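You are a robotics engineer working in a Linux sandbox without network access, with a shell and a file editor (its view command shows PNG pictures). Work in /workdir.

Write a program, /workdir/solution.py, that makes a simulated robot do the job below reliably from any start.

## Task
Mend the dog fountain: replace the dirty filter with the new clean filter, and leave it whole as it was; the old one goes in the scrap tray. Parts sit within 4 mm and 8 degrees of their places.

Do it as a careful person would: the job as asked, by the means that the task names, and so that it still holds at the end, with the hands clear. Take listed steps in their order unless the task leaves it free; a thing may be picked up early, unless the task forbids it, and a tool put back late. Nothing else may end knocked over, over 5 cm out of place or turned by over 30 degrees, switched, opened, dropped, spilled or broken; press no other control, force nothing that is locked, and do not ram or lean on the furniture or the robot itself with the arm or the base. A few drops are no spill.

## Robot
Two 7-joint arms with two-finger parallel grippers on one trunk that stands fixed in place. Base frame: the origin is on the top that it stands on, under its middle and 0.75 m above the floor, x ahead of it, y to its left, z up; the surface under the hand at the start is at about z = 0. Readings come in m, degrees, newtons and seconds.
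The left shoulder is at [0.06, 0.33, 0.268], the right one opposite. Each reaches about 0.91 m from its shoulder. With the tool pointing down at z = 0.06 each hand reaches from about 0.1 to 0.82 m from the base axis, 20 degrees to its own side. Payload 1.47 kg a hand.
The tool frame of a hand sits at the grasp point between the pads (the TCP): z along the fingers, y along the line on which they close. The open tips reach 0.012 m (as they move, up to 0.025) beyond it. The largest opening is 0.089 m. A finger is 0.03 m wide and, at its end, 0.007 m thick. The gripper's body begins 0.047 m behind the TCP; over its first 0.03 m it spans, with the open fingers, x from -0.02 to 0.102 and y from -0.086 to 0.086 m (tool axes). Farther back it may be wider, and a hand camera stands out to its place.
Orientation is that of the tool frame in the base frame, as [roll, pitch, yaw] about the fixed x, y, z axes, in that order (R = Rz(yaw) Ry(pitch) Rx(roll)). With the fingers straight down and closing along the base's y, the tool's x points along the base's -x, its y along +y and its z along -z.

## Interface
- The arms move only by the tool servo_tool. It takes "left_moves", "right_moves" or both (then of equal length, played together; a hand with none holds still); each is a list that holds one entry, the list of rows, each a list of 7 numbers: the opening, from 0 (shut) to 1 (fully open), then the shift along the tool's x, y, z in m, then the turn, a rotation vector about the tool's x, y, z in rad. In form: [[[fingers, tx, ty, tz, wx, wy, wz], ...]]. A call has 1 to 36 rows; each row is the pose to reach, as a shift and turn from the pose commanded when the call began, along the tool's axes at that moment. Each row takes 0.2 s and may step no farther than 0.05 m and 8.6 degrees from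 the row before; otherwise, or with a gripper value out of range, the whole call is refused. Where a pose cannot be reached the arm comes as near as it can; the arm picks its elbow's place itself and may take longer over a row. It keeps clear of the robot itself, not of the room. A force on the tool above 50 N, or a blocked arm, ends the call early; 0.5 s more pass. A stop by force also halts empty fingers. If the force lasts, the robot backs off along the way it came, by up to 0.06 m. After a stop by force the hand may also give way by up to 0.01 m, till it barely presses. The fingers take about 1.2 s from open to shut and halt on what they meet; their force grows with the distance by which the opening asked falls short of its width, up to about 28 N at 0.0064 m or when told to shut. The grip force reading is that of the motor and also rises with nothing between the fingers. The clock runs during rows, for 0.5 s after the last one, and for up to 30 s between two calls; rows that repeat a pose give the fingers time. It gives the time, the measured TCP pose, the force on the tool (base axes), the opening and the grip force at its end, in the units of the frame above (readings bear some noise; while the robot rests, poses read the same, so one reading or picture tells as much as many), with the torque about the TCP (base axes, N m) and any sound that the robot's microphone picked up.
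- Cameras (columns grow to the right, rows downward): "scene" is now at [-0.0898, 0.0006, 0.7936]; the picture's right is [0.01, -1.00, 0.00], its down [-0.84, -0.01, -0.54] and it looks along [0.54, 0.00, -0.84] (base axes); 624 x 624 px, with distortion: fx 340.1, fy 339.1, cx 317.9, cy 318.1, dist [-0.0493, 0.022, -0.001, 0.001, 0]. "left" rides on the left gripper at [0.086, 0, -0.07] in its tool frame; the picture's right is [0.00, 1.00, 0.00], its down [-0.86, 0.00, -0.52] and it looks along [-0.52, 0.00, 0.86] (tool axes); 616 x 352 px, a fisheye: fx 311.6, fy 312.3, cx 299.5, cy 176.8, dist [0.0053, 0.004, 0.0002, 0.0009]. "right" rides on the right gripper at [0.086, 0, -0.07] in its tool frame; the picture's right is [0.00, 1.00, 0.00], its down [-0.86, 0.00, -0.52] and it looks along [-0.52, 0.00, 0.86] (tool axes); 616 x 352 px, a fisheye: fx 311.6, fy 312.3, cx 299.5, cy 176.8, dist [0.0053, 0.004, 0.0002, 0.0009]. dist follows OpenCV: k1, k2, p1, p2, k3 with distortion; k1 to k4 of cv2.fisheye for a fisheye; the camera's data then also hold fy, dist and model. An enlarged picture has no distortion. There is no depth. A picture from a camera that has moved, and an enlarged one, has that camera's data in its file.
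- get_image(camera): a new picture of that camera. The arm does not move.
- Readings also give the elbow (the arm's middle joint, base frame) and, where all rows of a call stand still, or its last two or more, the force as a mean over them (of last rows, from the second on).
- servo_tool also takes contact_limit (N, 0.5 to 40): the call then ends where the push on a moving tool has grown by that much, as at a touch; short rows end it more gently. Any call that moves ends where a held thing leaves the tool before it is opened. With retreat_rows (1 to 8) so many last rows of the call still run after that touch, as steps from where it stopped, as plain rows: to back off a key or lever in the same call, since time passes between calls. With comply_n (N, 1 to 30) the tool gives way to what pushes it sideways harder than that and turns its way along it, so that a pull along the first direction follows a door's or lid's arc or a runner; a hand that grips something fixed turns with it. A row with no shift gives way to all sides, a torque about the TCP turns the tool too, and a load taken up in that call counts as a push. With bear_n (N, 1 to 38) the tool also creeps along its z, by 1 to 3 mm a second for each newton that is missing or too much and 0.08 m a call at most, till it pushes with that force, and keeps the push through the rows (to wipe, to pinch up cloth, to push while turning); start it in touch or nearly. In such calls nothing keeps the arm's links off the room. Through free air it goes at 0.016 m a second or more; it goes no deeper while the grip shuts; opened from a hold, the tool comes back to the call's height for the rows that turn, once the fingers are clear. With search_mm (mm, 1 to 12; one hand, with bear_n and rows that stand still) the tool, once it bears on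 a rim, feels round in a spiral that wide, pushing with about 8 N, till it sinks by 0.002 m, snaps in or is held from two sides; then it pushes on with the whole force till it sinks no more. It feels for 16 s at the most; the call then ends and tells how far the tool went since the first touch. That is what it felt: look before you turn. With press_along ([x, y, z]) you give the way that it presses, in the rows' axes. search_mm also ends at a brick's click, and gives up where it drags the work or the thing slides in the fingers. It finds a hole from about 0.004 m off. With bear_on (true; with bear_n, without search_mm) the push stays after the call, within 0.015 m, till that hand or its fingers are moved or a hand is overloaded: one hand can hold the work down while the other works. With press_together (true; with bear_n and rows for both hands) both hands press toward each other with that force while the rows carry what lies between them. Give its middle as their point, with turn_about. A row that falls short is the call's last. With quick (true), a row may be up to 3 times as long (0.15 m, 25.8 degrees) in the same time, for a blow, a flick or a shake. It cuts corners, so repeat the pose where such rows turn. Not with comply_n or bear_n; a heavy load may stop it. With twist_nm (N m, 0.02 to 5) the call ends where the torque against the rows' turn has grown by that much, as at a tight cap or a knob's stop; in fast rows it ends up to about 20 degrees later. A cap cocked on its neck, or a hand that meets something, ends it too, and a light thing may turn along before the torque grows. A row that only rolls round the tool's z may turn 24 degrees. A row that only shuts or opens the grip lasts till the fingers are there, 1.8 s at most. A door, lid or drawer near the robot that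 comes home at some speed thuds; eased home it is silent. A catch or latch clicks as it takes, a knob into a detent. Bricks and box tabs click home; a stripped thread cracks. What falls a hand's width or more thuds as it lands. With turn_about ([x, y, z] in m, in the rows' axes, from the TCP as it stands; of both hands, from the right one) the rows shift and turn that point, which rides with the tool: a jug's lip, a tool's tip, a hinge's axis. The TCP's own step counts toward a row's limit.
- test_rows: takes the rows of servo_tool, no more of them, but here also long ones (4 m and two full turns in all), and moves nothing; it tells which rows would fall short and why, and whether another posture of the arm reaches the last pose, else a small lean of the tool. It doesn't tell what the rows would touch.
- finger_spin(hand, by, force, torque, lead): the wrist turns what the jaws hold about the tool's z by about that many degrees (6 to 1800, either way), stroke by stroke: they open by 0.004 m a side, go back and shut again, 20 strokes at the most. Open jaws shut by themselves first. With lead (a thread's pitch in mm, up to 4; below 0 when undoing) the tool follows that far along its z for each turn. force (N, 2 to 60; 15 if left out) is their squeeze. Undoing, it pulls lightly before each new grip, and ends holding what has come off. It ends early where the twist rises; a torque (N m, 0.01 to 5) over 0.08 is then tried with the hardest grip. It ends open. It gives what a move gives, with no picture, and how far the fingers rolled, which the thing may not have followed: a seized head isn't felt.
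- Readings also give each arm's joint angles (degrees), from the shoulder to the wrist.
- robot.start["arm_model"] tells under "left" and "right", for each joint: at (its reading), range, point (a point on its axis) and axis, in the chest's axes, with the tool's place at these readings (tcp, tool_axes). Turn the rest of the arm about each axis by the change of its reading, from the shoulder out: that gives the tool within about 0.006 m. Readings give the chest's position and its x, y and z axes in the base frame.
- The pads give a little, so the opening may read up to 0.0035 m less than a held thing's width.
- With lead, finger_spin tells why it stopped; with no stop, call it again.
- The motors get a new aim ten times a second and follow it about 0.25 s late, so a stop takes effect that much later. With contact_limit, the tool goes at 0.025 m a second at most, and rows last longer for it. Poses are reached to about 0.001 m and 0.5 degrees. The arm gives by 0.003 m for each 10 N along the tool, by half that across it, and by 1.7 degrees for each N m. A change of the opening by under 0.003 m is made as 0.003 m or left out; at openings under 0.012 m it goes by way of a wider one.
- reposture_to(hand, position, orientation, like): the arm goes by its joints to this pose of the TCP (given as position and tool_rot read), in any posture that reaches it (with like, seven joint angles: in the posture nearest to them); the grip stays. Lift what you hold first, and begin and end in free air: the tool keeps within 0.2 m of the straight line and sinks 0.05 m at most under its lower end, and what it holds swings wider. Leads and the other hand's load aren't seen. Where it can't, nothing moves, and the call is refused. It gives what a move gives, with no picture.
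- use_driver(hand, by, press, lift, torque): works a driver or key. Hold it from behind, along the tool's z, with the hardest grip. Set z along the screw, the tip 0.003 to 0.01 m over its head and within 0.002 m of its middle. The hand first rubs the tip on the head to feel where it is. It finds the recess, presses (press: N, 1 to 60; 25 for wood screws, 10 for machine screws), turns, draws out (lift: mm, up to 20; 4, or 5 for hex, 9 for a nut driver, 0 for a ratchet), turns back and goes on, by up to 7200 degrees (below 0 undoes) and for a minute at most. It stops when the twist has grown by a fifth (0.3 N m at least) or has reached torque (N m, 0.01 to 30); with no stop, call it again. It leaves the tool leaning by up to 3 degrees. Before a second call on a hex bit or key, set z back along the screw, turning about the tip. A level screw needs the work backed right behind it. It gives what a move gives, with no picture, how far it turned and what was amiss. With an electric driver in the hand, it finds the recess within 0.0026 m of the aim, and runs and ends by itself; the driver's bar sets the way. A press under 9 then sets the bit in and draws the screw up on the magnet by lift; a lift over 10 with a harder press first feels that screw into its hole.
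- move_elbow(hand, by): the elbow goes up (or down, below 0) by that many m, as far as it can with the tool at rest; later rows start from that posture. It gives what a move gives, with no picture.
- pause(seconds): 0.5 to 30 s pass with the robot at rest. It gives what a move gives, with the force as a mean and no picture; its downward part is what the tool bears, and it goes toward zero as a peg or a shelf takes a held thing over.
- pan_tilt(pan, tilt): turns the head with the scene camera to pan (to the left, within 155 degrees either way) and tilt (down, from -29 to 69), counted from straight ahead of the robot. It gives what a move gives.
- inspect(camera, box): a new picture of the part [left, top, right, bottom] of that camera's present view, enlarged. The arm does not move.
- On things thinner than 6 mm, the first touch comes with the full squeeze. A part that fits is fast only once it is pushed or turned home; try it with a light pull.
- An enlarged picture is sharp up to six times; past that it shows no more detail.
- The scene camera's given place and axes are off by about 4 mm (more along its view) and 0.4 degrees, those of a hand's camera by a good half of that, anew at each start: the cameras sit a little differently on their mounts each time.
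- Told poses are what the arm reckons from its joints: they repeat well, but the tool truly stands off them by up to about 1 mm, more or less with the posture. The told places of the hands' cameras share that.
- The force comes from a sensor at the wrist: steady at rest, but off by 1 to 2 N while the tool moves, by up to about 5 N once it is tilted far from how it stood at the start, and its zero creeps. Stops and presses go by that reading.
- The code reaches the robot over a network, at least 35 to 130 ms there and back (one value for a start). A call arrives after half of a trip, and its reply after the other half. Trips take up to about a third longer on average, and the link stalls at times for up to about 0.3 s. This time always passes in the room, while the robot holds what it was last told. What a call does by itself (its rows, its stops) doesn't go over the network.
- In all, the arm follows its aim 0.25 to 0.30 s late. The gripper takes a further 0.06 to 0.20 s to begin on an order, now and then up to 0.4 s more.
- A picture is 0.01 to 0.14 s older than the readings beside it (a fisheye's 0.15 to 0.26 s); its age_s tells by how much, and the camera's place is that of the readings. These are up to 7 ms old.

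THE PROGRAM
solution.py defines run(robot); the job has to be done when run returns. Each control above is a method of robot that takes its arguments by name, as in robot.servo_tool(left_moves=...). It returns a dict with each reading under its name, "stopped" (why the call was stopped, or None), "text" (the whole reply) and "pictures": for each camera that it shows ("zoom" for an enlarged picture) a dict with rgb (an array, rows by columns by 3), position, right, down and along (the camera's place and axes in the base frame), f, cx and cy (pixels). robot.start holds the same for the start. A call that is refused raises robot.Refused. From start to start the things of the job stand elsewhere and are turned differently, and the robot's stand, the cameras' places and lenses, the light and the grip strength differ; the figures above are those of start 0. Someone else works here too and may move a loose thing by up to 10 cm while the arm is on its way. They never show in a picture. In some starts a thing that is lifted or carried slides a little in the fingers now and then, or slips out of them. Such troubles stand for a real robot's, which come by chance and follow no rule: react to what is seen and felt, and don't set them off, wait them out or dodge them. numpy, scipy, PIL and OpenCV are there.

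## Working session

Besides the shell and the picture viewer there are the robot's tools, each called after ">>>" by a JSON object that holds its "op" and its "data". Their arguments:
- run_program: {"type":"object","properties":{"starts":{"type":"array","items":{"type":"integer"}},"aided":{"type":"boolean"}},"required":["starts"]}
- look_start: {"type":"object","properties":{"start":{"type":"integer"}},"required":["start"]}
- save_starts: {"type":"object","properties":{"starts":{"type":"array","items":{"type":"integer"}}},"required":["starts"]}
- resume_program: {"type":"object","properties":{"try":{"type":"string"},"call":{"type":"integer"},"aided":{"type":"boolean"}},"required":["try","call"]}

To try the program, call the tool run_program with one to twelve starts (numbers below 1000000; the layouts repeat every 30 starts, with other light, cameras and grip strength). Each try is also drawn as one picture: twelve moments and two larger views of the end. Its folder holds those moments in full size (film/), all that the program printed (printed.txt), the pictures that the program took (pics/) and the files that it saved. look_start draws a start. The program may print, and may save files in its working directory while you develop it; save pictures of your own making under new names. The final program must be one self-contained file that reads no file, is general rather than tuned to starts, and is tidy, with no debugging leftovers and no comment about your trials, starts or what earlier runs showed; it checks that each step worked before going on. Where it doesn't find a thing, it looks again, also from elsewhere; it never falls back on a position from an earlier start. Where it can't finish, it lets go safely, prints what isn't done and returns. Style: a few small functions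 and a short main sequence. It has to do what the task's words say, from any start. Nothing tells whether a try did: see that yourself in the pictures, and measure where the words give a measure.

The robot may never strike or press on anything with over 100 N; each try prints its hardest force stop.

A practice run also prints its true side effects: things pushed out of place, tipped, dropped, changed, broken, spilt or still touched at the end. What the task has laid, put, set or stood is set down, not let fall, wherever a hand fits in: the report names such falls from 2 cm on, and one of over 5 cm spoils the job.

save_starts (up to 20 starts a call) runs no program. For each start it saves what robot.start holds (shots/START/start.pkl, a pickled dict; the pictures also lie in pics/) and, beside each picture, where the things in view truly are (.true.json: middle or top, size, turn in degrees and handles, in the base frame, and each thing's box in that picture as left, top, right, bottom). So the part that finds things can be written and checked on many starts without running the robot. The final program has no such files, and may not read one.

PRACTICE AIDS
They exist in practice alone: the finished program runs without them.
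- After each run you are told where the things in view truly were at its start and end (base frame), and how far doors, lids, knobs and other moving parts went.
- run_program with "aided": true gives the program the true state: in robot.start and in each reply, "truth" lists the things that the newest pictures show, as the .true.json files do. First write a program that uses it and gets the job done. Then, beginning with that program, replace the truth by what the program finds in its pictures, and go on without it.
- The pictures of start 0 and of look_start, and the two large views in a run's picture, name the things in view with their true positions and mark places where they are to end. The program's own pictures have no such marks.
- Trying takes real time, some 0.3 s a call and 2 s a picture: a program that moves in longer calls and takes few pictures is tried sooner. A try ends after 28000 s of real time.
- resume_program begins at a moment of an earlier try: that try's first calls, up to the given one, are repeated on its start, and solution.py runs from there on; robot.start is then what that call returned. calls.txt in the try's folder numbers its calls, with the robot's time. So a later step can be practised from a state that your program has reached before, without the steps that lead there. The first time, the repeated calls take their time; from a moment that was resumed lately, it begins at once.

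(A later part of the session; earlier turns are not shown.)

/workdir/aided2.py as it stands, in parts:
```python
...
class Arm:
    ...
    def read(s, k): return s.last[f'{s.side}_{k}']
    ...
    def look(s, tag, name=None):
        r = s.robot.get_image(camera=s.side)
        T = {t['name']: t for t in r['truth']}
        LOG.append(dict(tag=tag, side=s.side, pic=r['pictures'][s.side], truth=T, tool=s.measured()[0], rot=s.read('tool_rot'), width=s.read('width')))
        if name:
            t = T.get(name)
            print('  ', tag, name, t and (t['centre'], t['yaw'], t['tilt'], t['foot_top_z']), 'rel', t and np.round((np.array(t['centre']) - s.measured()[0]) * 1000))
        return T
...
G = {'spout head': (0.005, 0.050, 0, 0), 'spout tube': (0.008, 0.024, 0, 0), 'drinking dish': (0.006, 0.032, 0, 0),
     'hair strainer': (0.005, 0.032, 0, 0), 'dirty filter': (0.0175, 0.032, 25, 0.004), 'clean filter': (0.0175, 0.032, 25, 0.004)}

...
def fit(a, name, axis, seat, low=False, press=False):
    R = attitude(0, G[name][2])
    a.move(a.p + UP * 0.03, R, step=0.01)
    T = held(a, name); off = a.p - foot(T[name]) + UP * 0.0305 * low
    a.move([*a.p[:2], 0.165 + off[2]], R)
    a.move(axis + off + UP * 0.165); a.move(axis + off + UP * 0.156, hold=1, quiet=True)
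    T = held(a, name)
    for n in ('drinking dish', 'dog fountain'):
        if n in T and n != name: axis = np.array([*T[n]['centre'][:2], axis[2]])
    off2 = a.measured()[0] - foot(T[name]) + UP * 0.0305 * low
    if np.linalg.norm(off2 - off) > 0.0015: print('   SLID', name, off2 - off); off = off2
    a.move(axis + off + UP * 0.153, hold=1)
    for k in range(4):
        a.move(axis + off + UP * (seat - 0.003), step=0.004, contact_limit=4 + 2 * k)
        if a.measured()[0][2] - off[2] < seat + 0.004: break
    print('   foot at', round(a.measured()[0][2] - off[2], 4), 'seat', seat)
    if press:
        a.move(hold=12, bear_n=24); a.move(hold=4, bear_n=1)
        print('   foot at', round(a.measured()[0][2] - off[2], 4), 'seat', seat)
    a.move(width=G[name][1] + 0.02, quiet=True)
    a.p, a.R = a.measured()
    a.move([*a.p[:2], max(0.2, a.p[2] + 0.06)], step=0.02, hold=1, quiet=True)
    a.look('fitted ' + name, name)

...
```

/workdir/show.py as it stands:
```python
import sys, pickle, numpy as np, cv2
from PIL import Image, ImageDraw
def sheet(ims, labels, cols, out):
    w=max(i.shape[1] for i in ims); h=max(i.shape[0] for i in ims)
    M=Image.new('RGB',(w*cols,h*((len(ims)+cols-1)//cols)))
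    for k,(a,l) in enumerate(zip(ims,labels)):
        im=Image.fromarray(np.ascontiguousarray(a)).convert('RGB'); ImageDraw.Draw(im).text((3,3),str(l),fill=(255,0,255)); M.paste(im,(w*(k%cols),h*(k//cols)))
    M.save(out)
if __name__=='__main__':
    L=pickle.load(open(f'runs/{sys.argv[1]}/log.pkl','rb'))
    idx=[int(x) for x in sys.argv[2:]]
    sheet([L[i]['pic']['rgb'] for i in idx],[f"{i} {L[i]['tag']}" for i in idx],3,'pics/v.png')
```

View /workdir/pics/v.png

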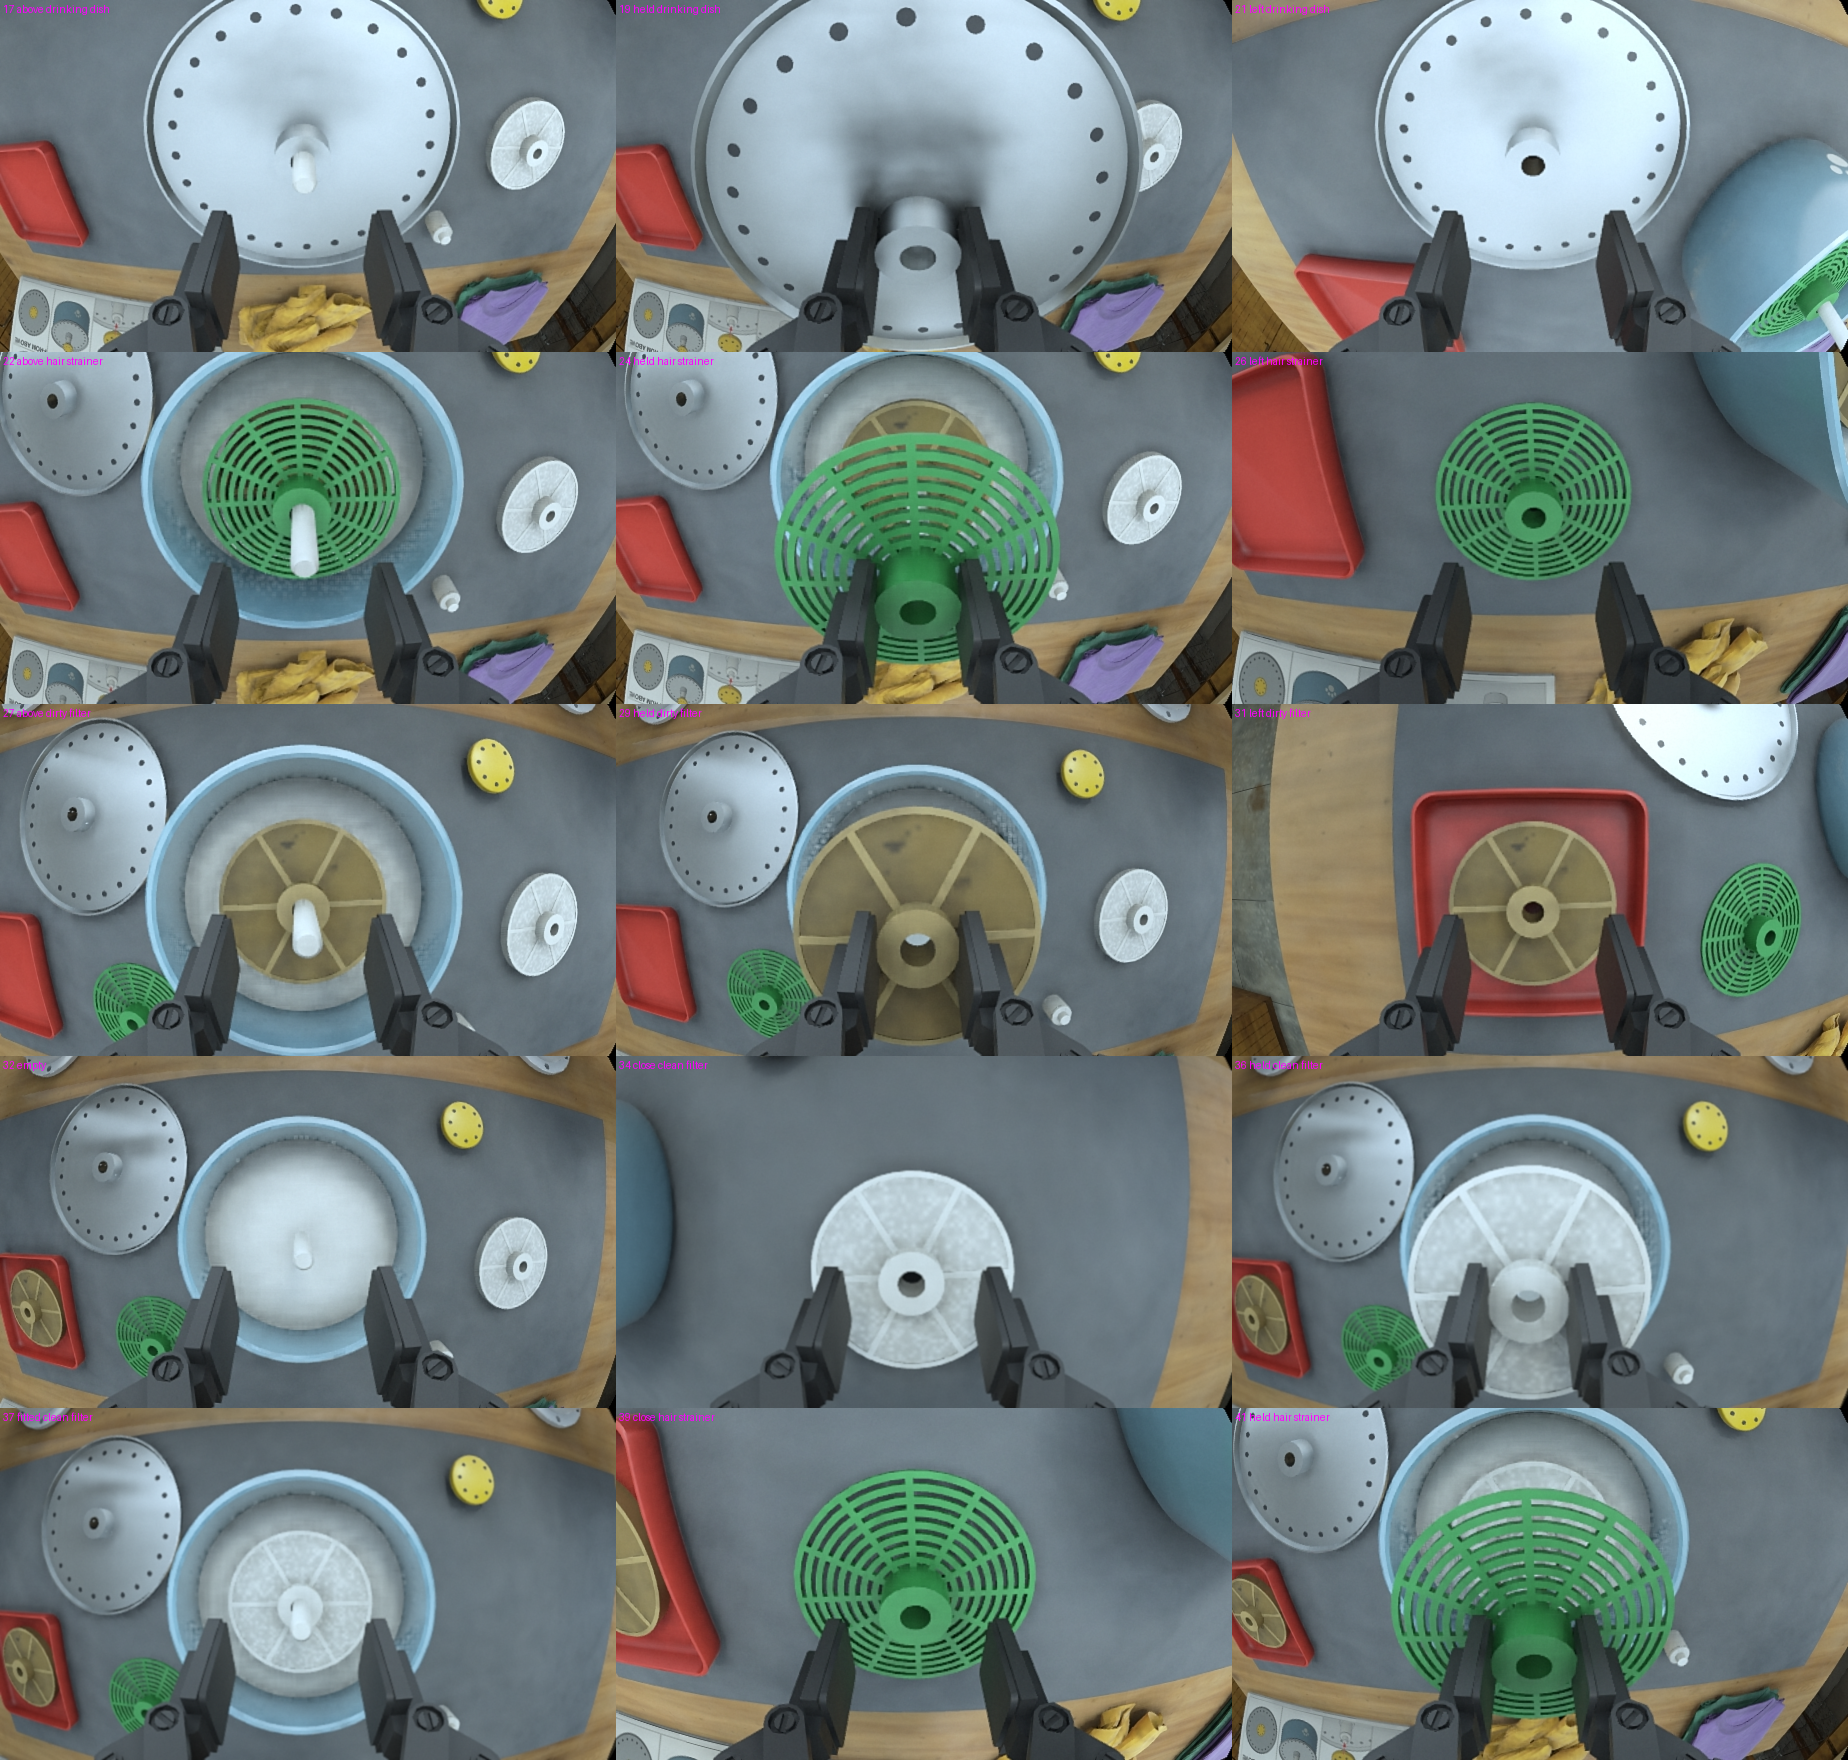

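```bash
cd /workdir && cat > geo.py <<'E'
import pickle, glob, numpy as np, cv2
from scipy.spatial.transform import Rotation as Rot
from scipy.optimize import least_squares
from scipy import ndimage as ndi
def pixels(pic, P, eye=None, axes=None):
    eye = pic['position'] if eye is None else eye
    axes = np.array([pic['right'], pic['down'], pic['along']]) if axes is None else axes
    q = (P - eye) @ axes.T
    r = np.hypot(q[...,0], q[...,1]) + 1e-12; k = pic['dist']
    th = np.arctan2(r, q[...,2]); d = th*(1+k[0]*th**2+k[1]*th**4+k[2]*th**6+k[3]*th**8)/r
    return np.stack([pic['f']*q[...,0]*d+pic['cx'], pic['fy']*q[...,1]*d+pic['cy']], -1)
def top(pic, c, half, res, **kw):
    g = np.arange(-half, half+1e-9, res)
    P = np.stack(np.meshgrid(g, g, [0.], indexing='ij'), -1)[:,:,0] + c
    uv = pixels(pic, P, **kw).astype(np.float32)
    return cv2.remap(pic['rgb'].astype(np.float32), uv[...,0], uv[...,1], cv2.INTER_CUBIC), P
def dots(pic, c, ring, rd, tol):
    res=0.00025
    im, P = top(pic, c, ring+0.012, res)
    g = np.log(np.maximum(im[...,1],0)+20); s = rd/res*0.7
    D = ndi.gaussian_filter(g, s*1.6)-ndi.gaussian_filter(g, s)
    pk = (D==ndi.maximum_filter(D, 21)) & (D>0.04) & (abs(np.linalg.norm(P-c,axis=-1)-ring)<tol)
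    out=[]
    for i,j in zip(*np.nonzero(pk)):
        n=int(rd*1.7/res); 
        if min(i,j)<n or max(i,j)>=len(g)-n: continue
        w=im[i-n:i+n+1,j-n:j+n+1,1]; rr=np.hypot(*np.mgrid[-n:n+1,-n:n+1])
        ringv=w[(rr>n-2)&(rr<=n)]
        if ringv.min()<0.8*np.median(ringv): continue
        bg=np.median(ringv); m=np.clip((bg-w)/(bg-w[rr<3].mean()),0,1)*(rr<=n); m[m<0.15]=0
        p=(P[i-n:i+n+1,j-n:j+n+1]*m[...,None]).sum((0,1))/m.sum()
        out.append((p, np.sqrt(m.sum()/np.pi)*res))
    return out
if __name__=='__main__':
  for f in sorted(glob.glob('runs/012*/log.pkl')):
    L=pickle.load(open(f,'rb'))
    for side in ('right','left'):
        E=[e for e in L if e['tag']=='calib' and e['side']==side]
        c=np.array(E[0]['truth']['drinking dish']['centre']); obs=[]
        for e in E:
            for kind,(z,ring,rd) in enumerate(((0.108,0.08,0.0024),(0.178,0.018,0.0018))):
                d=dots(e['pic'],np.array([*c[:2],z]),ring,rd,0.006)
                p=np.array([x[0] for x in d]); a=np.arctan2(*(p-[*c[:2],z])[:,1::-1].T)
                n=(24,8)[kind]; a=np.round(a*n/2/np.pi)*2*np.pi/n
                obs.append((e,kind,a,pixels(e['pic'],p),np.mean([x[1] for x in d])))
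        def res(x):
            out=[]
            for e,kind,a,uv,_ in obs:
                pic=e['pic']; A=np.array([pic['right'],pic['down'],pic['along']]); T=Rot.from_euler('xyz',e['rot'],degrees=True)
                eye=pic['position']+T.apply(x[:3]/1000); A=Rot.from_rotvec(T.apply(x[3:6]),degrees=True).apply(A)
                r,z=((x[8],x[9]),(x[10],178))[kind]; a=a+np.radians(x[11])
                P=np.stack([c[0]+(x[6]+r*np.cos(a))/1000,c[1]+(x[7]+r*np.sin(a))/1000,0*a+z/1000],-1)
                out.append((pixels(pic,P,eye,A)-uv).ravel())
            return np.concatenate(out)
        s=least_squares(res,np.array([0,0,0,0,0,0,0,0,80,108,18,0.]),loss='soft_l1',f_scale=0.3)
        print(f[5:-8],side[0],np.round(s.x,2),'rms',np.round(np.std(s.fun),2),len(s.fun)//2,[round(o[4]*1000,2) for o in obs[:2]])
E
python3 -c "
import numpy as np; np.set_printoptions(linewidth=200,suppress=True)
exec(open('geo.py').read())"
```

```text
012_start1 r [ -1.24   0.5   -1.55  -0.23   0.17   0.28  -0.14  -0.12  80.27 108.63  18.14  -0.27] rms 0.63 97 [np.float32(2.56), np.float32(1.74)]
012_start1 l [ -2.23  -0.87   5.64   0.08  -0.15  -0.18   0.5    0.03  77.82 110.9   17.61   0.3 ] rms 0.48 97 [np.float32(2.58), np.float32(1.79)]
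012_start10 r [ -0.14  -1.45   1.93   0.06  -0.15  -0.9    0.12  -0.24  80.41 108.74  18.17   0.77] rms 0.54 97 [np.float32(2.69), np.float32(1.86)]
012_start10 l [ -1.37  -1.26  -0.26   0.08  -0.02  -0.74  -1.57   0.06  77.92 110.4   17.63   0.54] rms 1.46 99 [np.float32(2.6), np.float32(1.73)]
012_start11 r [ -2.53  -2.16  -0.08   0.01  -0.42  -0.29   0.22  -0.21  77.68 110.91  17.57   0.3 ] rms 1.54 98 [np.float32(2.78), np.float32(1.82)]
012_start11 l [ -0.35  -0.51  -2.71   0.14   0.14   0.11   1.66   0.31  77.89 110.92  17.63  -0.05] rms 0.6 97 [np.float32(2.69), np.float32(1.78)]
012_start14 r [ -2.7   -0.4    3.37  -0.16  -0.03  -0.41  -0.35  -0.1   79.35 109.59  17.95  -0.07] rms 0.6 97 [np.float32(2.69), np.float32(1.83)]
012_start14 l [ -1.74  -1.83  -4.65  -0.1    0.02  -0.31   0.91   0.52  77.57 110.94  17.54  -0.01] rms 1.6 99 [np.float32(2.44), np.float32(1.65)]
012_start18 r [ -0.7   -2.03  -2.55   0.05   0.    -0.07  -0.79   1.11  80.21 108.78  18.13   0.38] rms 1.29 98 [np.float32(2.76), np.float32(1.86)]
012_start18 l [ -2.43   0.16   0.08   0.11  -0.01  -0.06  -0.21  -0.29  80.   109.    18.09  -0.22] rms 1.22 96 [np.float32(2.82), np.float32(1.89)]
012_start2 r [ -3.45   1.41   2.89   0.06  -0.34   0.36  -1.1    0.57  79.42 109.21  17.96  -0.41] rms 1.53 99 [np.float32(2.53), np.float32(1.73)]
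012_start2 l [ -7.23   0.46   8.75  -0.06  -0.19  -0.07   1.17   0.15  77.01 111.51  17.4   -0.03] rms 0.61 96 [np.float32(2.68), np.float32(1.83)]
012_start3 r [ -2.25  -2.73   2.45  -0.16   0.01  -0.33   0.75  -1.64  79.88 109.09  18.04  -0.02] rms 0.53 97 [np.float32(2.73), np.float32(1.9)]
012_start3 l [ -2.09  -1.52   0.48  -0.18  -0.08  -0.49   0.89  -0.4   77.42 111.24  17.51   0.35] rms 1.1 98 [np.float32(2.72), np.float32(1.8)]
012_start5 r [ -0.47  -0.27  -1.91  -0.39  -0.02   0.34   0.04   0.11  79.86 109.05  18.05  -0.49] rms 0.64 97 [np.float32(2.58), np.float32(1.76)]
012_start5 l [ -2.51   2.66  -1.47   0.3   -0.23  -0.46  -0.84  -1.19  77.81 110.9   17.62   0.52] rms 1.71 83 [np.float32(2.8), np.float32(1.83)]
012_start6 r [ -1.11   0.03   2.06  -0.26  -0.31   0.32  -1.32   0.29  80.13 108.98  18.13  -0.31] rms 0.63 97 [np.float32(2.83), np.float32(1.93)]
012_start6 l [ -4.4    0.71   4.7   -0.28  -0.29  -0.16  -0.03   0.97  76.37 112.    17.28   0.06] rms 1.49 99 [np.float32(2.63), np.float32(1.75)]
012_start7 r [  0.52   0.04  -0.69  -0.1   -0.13  -0.16  -0.02   0.22  79.63 109.4   18.01   0.02] rms 0.59 97 [np.float32(2.81), np.float32(1.88)]
012_start7 l [ -5.13   0.7    2.54   0.07  -0.12  -0.17  -1.36  -0.9   75.73 112.4   17.1    0.1 ] rms 1.59 96 [np.float32(2.79), np.float32(1.83)]
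012_start8 r [ -0.02  -0.43  -1.31  -0.02   0.05   0.08   0.67   0.39  80.21 108.97  18.16   0.07] rms 0.1 95 [np.float32(2.69), np.float32(1.85)]
012_start8 l [ -3.57  -0.79   1.47  -0.13  -0.45  -0.68   1.75  -1.41  76.3  112.39  17.29   0.52] rms 1.18 94 [np.float32(2.72), np.float32(1.8)]
012_start9 r [ -2.45  -2.15  -3.26  -0.08   0.03  -0.08   0.17   0.64  79.87 109.07  18.05  -0.07] rms 1.66 99 [np.float32(2.6), np.float32(1.75)]
012_start9 l [ -5.39   0.84   4.44   0.18  -0.04  -0.26   0.72  -0.67  77.38 111.29  17.52   0.33] rms 1.12 98 [np.float32(2.72), np.float32(1.82)]
```

```bash
cd /workdir && cat > geo2.py <<'E'
from geo import *
np.set_printoptions(linewidth=200,suppress=True)
ALL=[]
for f in sorted(glob.glob('runs/012*/log.pkl')):
    L=pickle.load(open(f,'rb'))
    for e in L[:6]:
        c=np.array(e['truth']['drinking dish']['centre']); obs=[]
        for kind,(z,ring,rd) in enumerate(((0.109,0.08,0.0026),(0.178,0.018,0.0018))):
            d=dots(e['pic'],np.array([*c[:2],z]),ring,rd,0.005)
            p=np.array([x[0] for x in d]); a=np.arctan2(*(p-p.mean(0)*kind-(1-kind)*np.array([*c[:2],z]))[:,1::-1].T)
            n=(24,8)[kind]; a=np.round(a*n/2/np.pi)*2*np.pi/n
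            obs.append((kind,a,pixels(e['pic'],p)))
        ALL.append((f,e,c,obs))
pickle.dump([(f,{k:v for k,v in e.items()},c,o) for f,e,c,o in ALL],open('/tmp/obs.pkl','wb'))
def res(x,e,c,obs,G):
    out=[]; pic=e['pic']; A=np.array([pic['right'],pic['down'],pic['along']]); T=Rot.from_euler('xyz',e['rot'],degrees=True)
    eye=pic['position']+T.apply(x[:3]/1000); A=Rot.from_rotvec(T.apply(x[3:6]),degrees=True).apply(A)
    for kind,a,uv in obs:
        r,z=((G[0],G[1]),(G[2],178))[kind]
        P=np.stack([c[0]+(r*np.cos(a))/1000,c[1]+(r*np.sin(a))/1000,0*a+z/1000],-1)
        out.append((pixels(pic,P,eye,A)-uv).ravel())
    return np.concatenate(out)
for f,e,c,obs in ALL[:42]:
    s=least_squares(lambda x:res(x[:6],e,c,obs,[80,109,x[6]]),np.array([0,0,0,0,0,0,18.]),loss='cauchy',f_scale=0.2)
    print(f[5:-8],e['side'][0],e['rot'],np.round(s.x,2),'med',np.round(np.median(abs(s.fun)),2),'out',(abs(s.fun)>0.6).sum(),len(s.fun)//2)
E
python3 geo2.py
```

```text
012_start1 r [-180.0, 0.0, -180.0] [-1.35  0.51 -1.48 -0.17  0.13  0.07 18.13] med 0.04 out 2 33
012_start1 r [-179.9, -25.1, 110.0] [-1.1   0.07 -1.3  -0.17  0.11 -0.07 18.06] med 0.06 out 0 32
012_start1 r [179.8, -24.9, -179.9] [-2.08  0.33 -0.47 -0.12  0.13  0.03 18.07] med 0.04 out 0 32
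012_start1 l [180.0, -0.1, -180.0] [ 0.59 -1.06  1.98 -0.06 -0.12  0.05 18.15] med 0.06 out 1 32
012_start1 l [179.8, -25.2, -109.9] [ 0.82  0.36  2.57  0.04 -0.14  0.22 18.06] med 0.05 out 0 32
012_start1 l [-179.8, -24.9, -179.9] [ 1.41 -0.46  2.56  0.02 -0.19  0.08 18.07] med 0.05 out 0 32
012_start10 r [180.0, 0.0, 180.0] [-0.77 -0.33  2.76 -0.02 -0.08 -0.14 18.1 ] med 0.05 out 0 32
012_start10 r [-180.0, -25.1, 109.8] [-0.77 -0.74  2.79 -0.3  -0.1  -0.11 18.05] med 0.05 out 0 32
012_start10 r [179.8, -25.1, -179.8] [-0.27 -0.26  2.33 -0.13 -0.17 -0.26 18.04] med 0.04 out 0 32
012_start10 l [-180.0, 0.0, 179.9] [ 0.01 -1.5  -4.38 -0.18 -0.16 -0.21 18.14] med 0.06 out 5 35
012_start10 l [179.9, -25.1, -109.9] [ 0.74 -2.11 -3.5   0.    0.01 -0.32 18.05] med 0.04 out 0 32
012_start10 l [179.9, -24.9, -180.0] [ 0.92 -0.43 -4.21 -0.11 -0.2  -0.12 18.04] med 0.04 out 0 32
012_start11 r [-180.0, -0.1, 179.9] [ 0.17 -1.41 -4.1   0.01 -0.42  0.11 18.18] med 0.05 out 12 29
012_start11 r [179.8, -25.0, 110.1] [ 1.03 -2.54 -4.02 -0.21 -0.39 -0.08 18.06] med 0.04 out 0 29
012_start11 r [179.7, -25.0, 179.9] [ 1.12 -1.61 -3.77 -0.05 -0.47 -0.05 18.04] med 0.05 out 0 29
012_start11 l [-180.0, 0.0, -180.0] [ 3.45 -0.91 -6.49  0.14  0.21  0.07 18.14] med 0.05 out 0 32
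012_start11 l [-179.9, -25.0, -109.8] [ 3.07  0.82 -5.5   0.18  0.17  0.01 18.06] med 0.03 out 0 32
012_start11 l [179.9, -24.8, 180.0] [ 4.38 -0.87 -5.55  0.13  0.11  0.11 18.05] med 0.04 out 0 32
012_start14 r [-179.9, -0.1, -180.0] [-2.5  -0.23  2.25 -0.12  0.01 -0.47 18.11] med 0.04 out 0 32
012_start14 r [-179.9, -25.1, 110.0] [-1.89 -0.15  2.43 -0.18 -0.03 -0.43 18.06] med 0.05 out 0 32
012_start14 r [180.0, -24.8, 180.0] [-2.06 -0.53  2.24 -0.15 -0.05 -0.52 18.07] med 0.04 out 0 32
012_start14 l [179.9, 0.0, 180.0] [ 2.03 -2.41 -9.18 -0.11 -0.01 -0.26 24.81] med 0.07 out 17 29
012_start14 l [-179.9, -25.0, -110.0] [ 2.51 -1.29 -8.17 -0.1  -0.04 -0.33 18.06] med 0.05 out 0 26
012_start14 l [179.9, -24.9, -179.9] [ 2.85 -2.44 -8.51 -0.08 -0.02 -0.34 18.06] med 0.05 out 0 26
012_start18 r [180.0, 0.0, -179.7] [-1.85 -2.69 -2.19  0.02  0.04  0.3  18.1 ] med 0.05 out 4 33
012_start18 r [-179.9, -25.2, 110.1] [-1.94 -1.26 -2.81 -0.11 -0.04  0.32 18.05] med 0.04 out 0 32
012_start18 r [179.9, -25.1, -179.8] [-1.75 -2.91 -2.65 -0.11  0.03  0.23 18.06] med 0.05 out 0 32
012_start18 l [180.0, 0.0, 179.8] [-2.78  0.26 -0.11  0.14  0.04 -0.26 18.12] med 0.06 out 1 32
012_start18 l [179.9, -24.9, -110.0] [-2.79 -0.3   0.01  0.22 -0.01 -0.36 18.06] med 0.03 out 0 32
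012_start18 l [-180.0, -24.9, 179.8] [-2.53  0.28  0.07  0.16 -0.04 -0.21 18.05] med 0.04 out 0 33
012_start2 r [-179.9, -0.1, -180.0] [-3.48  1.13  1.42  0.29 -0.42 -0.02 18.13] med 0.05 out 4 34
012_start2 r [179.8, -24.9, 110.2] [-3.27  1.38  1.58  0.07 -0.39 -0.04 18.05] med 0.05 out 0 32
012_start2 r [-180.0, -24.9, -179.9] [-3.44  0.53  1.84  0.28 -0.44 -0.04 18.07] med 0.04 out 0 32
012_start2 l [179.9, 0.1, -180.0] [-3.01  0.12  3.97 -0.1  -0.2  -0.1  18.11] med 0.05 out 0 31
012_start2 l [179.9, -24.9, -110.0] [-2.82  1.35  4.43 -0.03 -0.16 -0.18 18.08] med 0.04 out 0 32
012_start2 l [179.8, -25.1, -179.9] [-1.84  0.54  4.61 -0.02 -0.24 -0.02 18.05] med 0.04 out 0 32
012_start3 r [-179.8, 0.0, 179.9] [-1.47 -1.18  2.4  -0.22  0.02 -0.26 18.1 ] med 0.05 out 0 32
012_start3 r [-179.9, -24.8, 110.0] [-0.95 -2.59  2.73 -0.02  0.17 -0.39 18.04] med 0.04 out 0 32
012_start3 r [179.9, -25.1, -179.9] [-0.93 -1.66  2.61 -0.27 -0.1  -0.46 18.07] med 0.04 out 0 32
012_start3 l [180.0, 0.0, 180.0] [ 1.42 -0.9  -4.08 -0.27 -0.02 -0.11 18.13] med 0.04 out 2 33
012_start3 l [179.7, -25.0, -109.9] [ 1.65 -0.24 -3.53 -0.27 -0.16 -0.23 18.05] med 0.04 out 0 32
012_start3 l [-179.9, -24.9, 179.9] [ 2.28 -0.67 -3.33 -0.31 -0.07 -0.12 18.05] med 0.05 out 0 32
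```

```bash
cd /workdir && cat > z1.py <<'E'
from geo import *
from show import sheet
L=pickle.load(open('runs/012_start6/log.pkl','rb'))
L2=pickle.load(open('runs/012_start11/log.pkl','rb'))
def crop(e,u,v,h,s): 
    a=cv2.getRectSubPix(e['pic']['rgb'],(2*h,2*h),(u,v)); return cv2.resize(a,(460,460),interpolation=cv2.INTER_CUBIC)
ims=[crop(L[2],200,170,40,0),crop(L[8],297,220,90,0),crop(L[14],297,250,70,0),crop(L[16],297,160,40,0),
     crop(L[19],140,150,80,0),crop(L[39],300,170,125,0),crop(L[34],297,210,105,0),crop(L[27],220,180,90,0)]
print([(i,e['tag']) for i,e in enumerate(L2)][44:])
ims+=[crop(L2[i],297,v,h,0) for i,v,h in ((48,170,50),(49,210,60),(50,250,80),(51,220,110))]
sheet(ims,range(12),4,'pics/v.png')
E
python3 z1.py
```

```text
[(44, 'close drinking dish'), (45, 'held drinking dish'), (46, 'held drinking dish'), (47, 'fitted drinking dish'), (48, 'above spout tube'), (49, 'close spout tube'), (50, 'held spout tube'), (51, 'held spout tube'), (52, 'fitted spout tube'), (53, 'above spout head'), (54, 'close spout head'), (55, 'held spout head'), (56, 'held spout head'), (57, 'fitted spout head')]
```

View /workdir/pics/v.png

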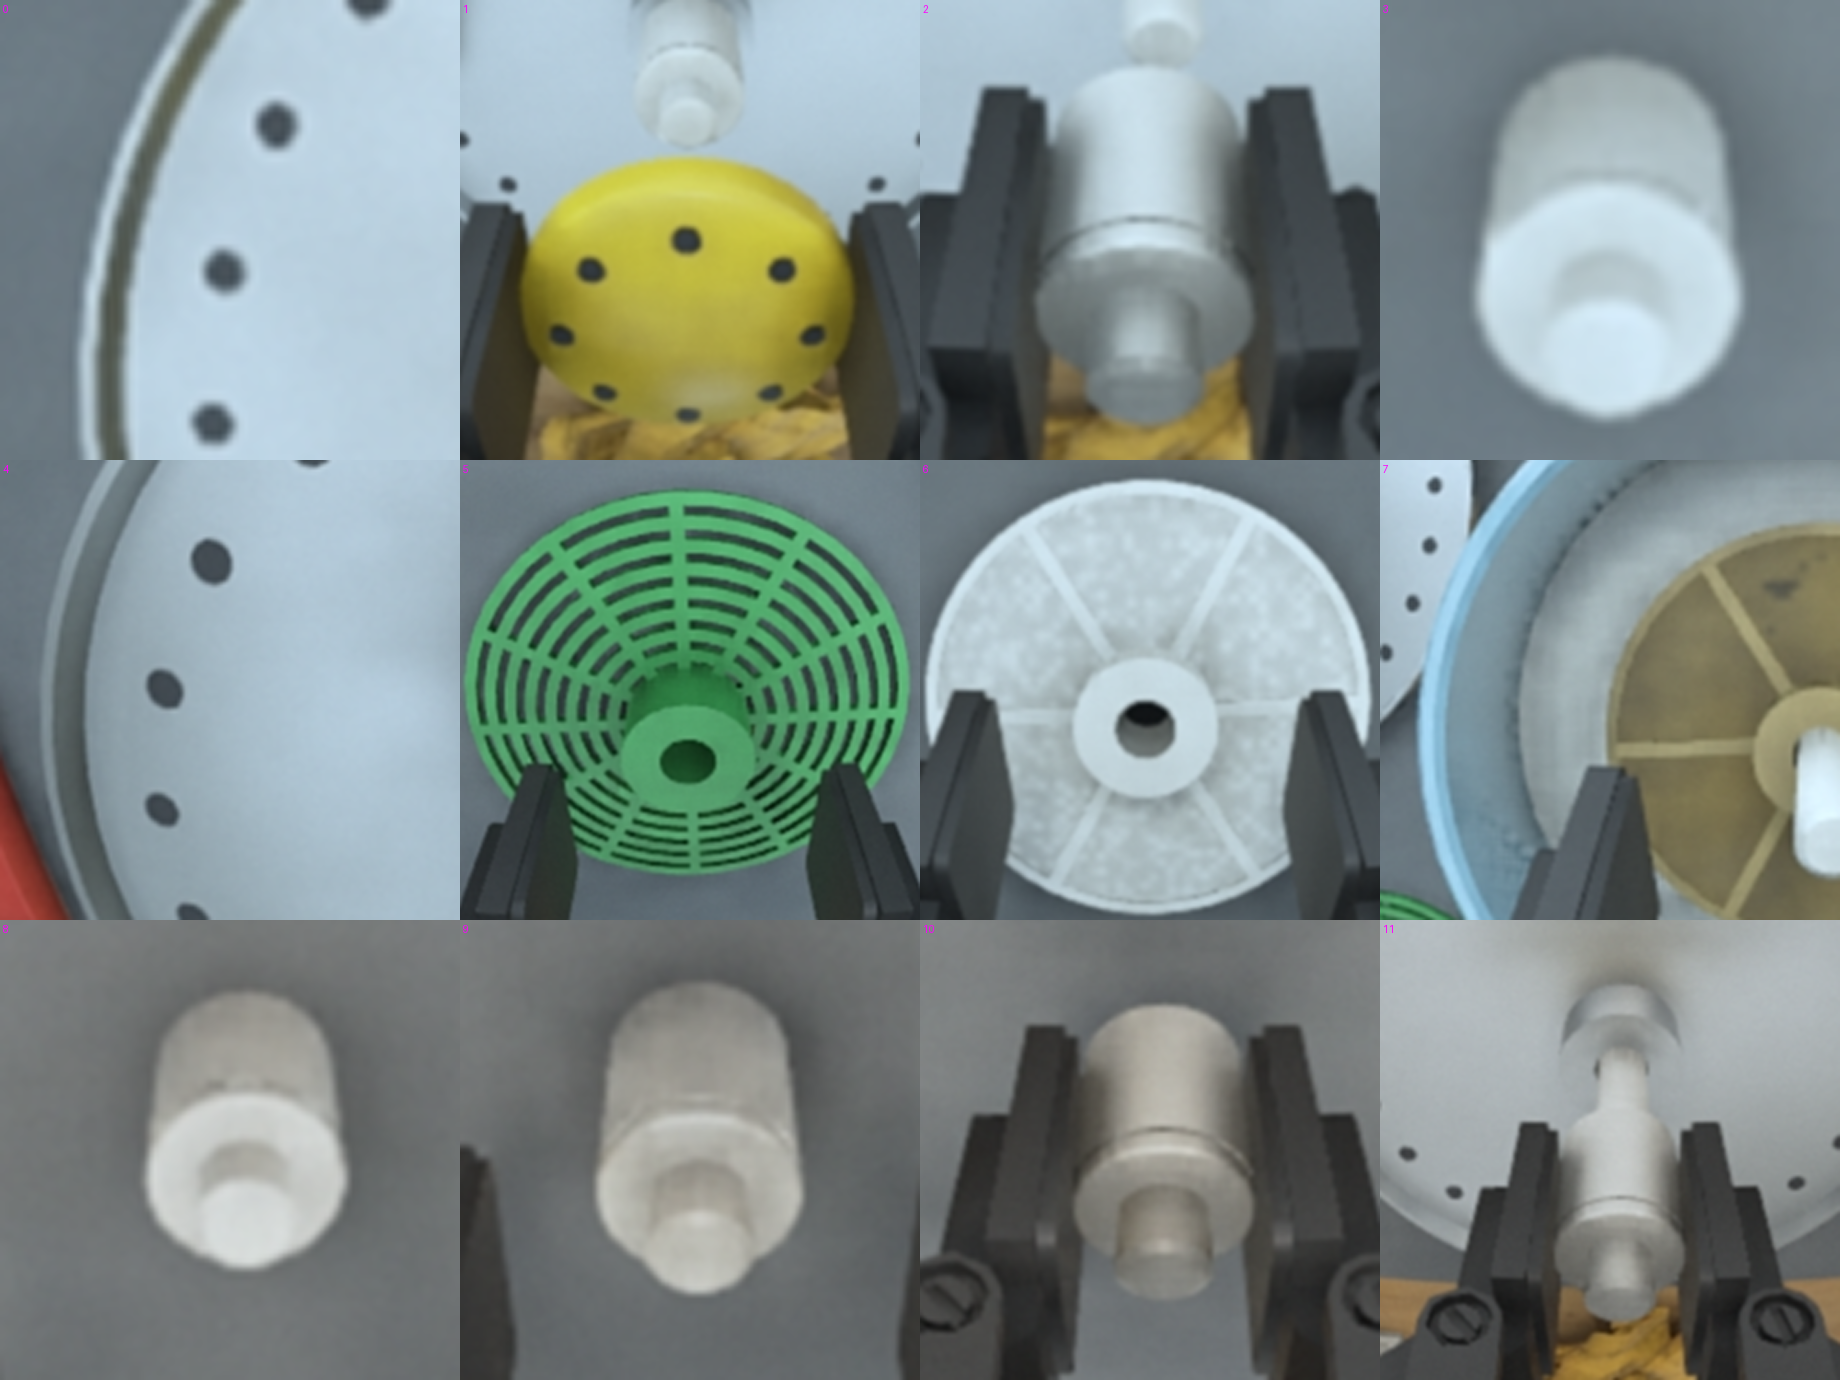

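```bash
cd /workdir && cat > geo3.py <<'E'
from geo import *
import matplotlib; matplotlib.use('Agg'); import matplotlib.pyplot as plt
E
python3 geo3.py; cat > calib_db.py <<'E'
# per run and side: mount error from the lean-25 calibration view, using the true fountain place
from geo import *
ALL=pickle.load(open('/tmp/obs.pkl','rb')); C={}
def res(x,e,c,obs):
    out=[]; pic=e['pic']; A=np.array([pic['right'],pic['down'],pic['along']]); T=Rot.from_euler('xyz',e['rot'],degrees=True)
    eye=pic['position']+T.apply(x[:3]/1000); A=Rot.from_rotvec(T.apply(x[3:6]),degrees=True).apply(A)
    for kind,a,uv in obs:
        r,z=((80,109),(18,178.3))[kind]
        P=np.stack([c[0]+(r*np.cos(a))/1000,c[1]+(r*np.sin(a))/1000,0*a+z/1000],-1)
        out.append((pixels(pic,P,eye,A)-uv).ravel())
    return np.concatenate(out)
for k,(f,e,c,obs) in enumerate(ALL):
    if k%3==2: C[f,e['side']]=least_squares(lambda x:res(x,e,c,obs),np.zeros(6),loss='cauchy',f_scale=0.2).x
pickle.dump(C,open('calib_db.pkl','wb'))
np.set_printoptions(precision=2,suppress=True); X=np.array(list(C.values())); print(X.mean(0),X.std(0))
E
python3 calib_db.py
cat > polar.py <<'E'
from geo import *
from show import sheet
C=pickle.load(open('calib_db.pkl','rb'))
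def cam(f,e):
    x=C[f,e['side']]; pic=e['pic']; A=np.array([pic['right'],pic['down'],pic['along']]); T=Rot.from_euler('xyz',e['rot'],degrees=True)
    return dict(eye=pic['position']+T.apply(x[:3]/1000), axes=Rot.from_rotvec(T.apply(x[3:6]),degrees=True).apply(A))
f='runs/012_start6/log.pkl'; L=pickle.load(open(f,'rb')); ims=[]; lab=[]
def pol(i,name,z,r0,r1):
    e=L[i]; t=e['truth'][name]; c=np.array([*t['centre'][:2],t['foot_top_z'][0]+z/1000])
    r=np.linspace(r0,r1,300)/1000; a=np.linspace(0,2*np.pi,600)
    P=c+np.stack([r[:,None]*np.cos(a),r[:,None]*np.sin(a),0*r[:,None]*a],-1); uv=pixels(e['pic'],P,**cam(f,e)).astype(np.float32)
    im=cv2.remap(e['pic']['rgb'],uv[...,0],uv[...,1],cv2.INTER_CUBIC)
    for m in range(int(r0)+1,int(r1)):
        y=int((m-r0)/(r1-r0)*299); im[y,:4+8*(m%5==0)]=(255,0,0)
        if m%5==0: cv2.putText(im,str(m),(14,y+4),0,0.4,(255,0,0))
    ims.append(im); lab.append(f'            {i} {name} z={z}')
pol(2,'drinking dish',10,85,102); pol(17,'drinking dish',10,85,102); pol(21,'drinking dish',20,3,20)
pol(39,'hair strainer',3,15,63); pol(41,'hair strainer',3,15,63); pol(39,'hair strainer',20,3,20)
pol(34,'clean filter',12,15,60); pol(29,'dirty filter',12,15,60); pol(34,'clean filter',26,3,20)
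pol(32,'dog fountain',98,78,98); pol(22,'dog fountain',98,78,98); pol(7,'spout head',20,14,30)
sheet(ims,lab,3,'pics/v.png')
E
python3 polar.py
```

```text
[-0.34 -0.22 -1.5  -0.06 -0.08 -0.09] [2.   1.7  3.22 0.15 0.16 0.18]Traceback (most recent call last):
  File "/workdir/geo3.py", line 2, in <module>
    import matplotlib; matplotlib.use('Agg'); import matplotlib.pyplot as plt
    ^^^^^^^^^^^^^^^^^
ModuleNotFoundError: No module named 'matplotlib'
```

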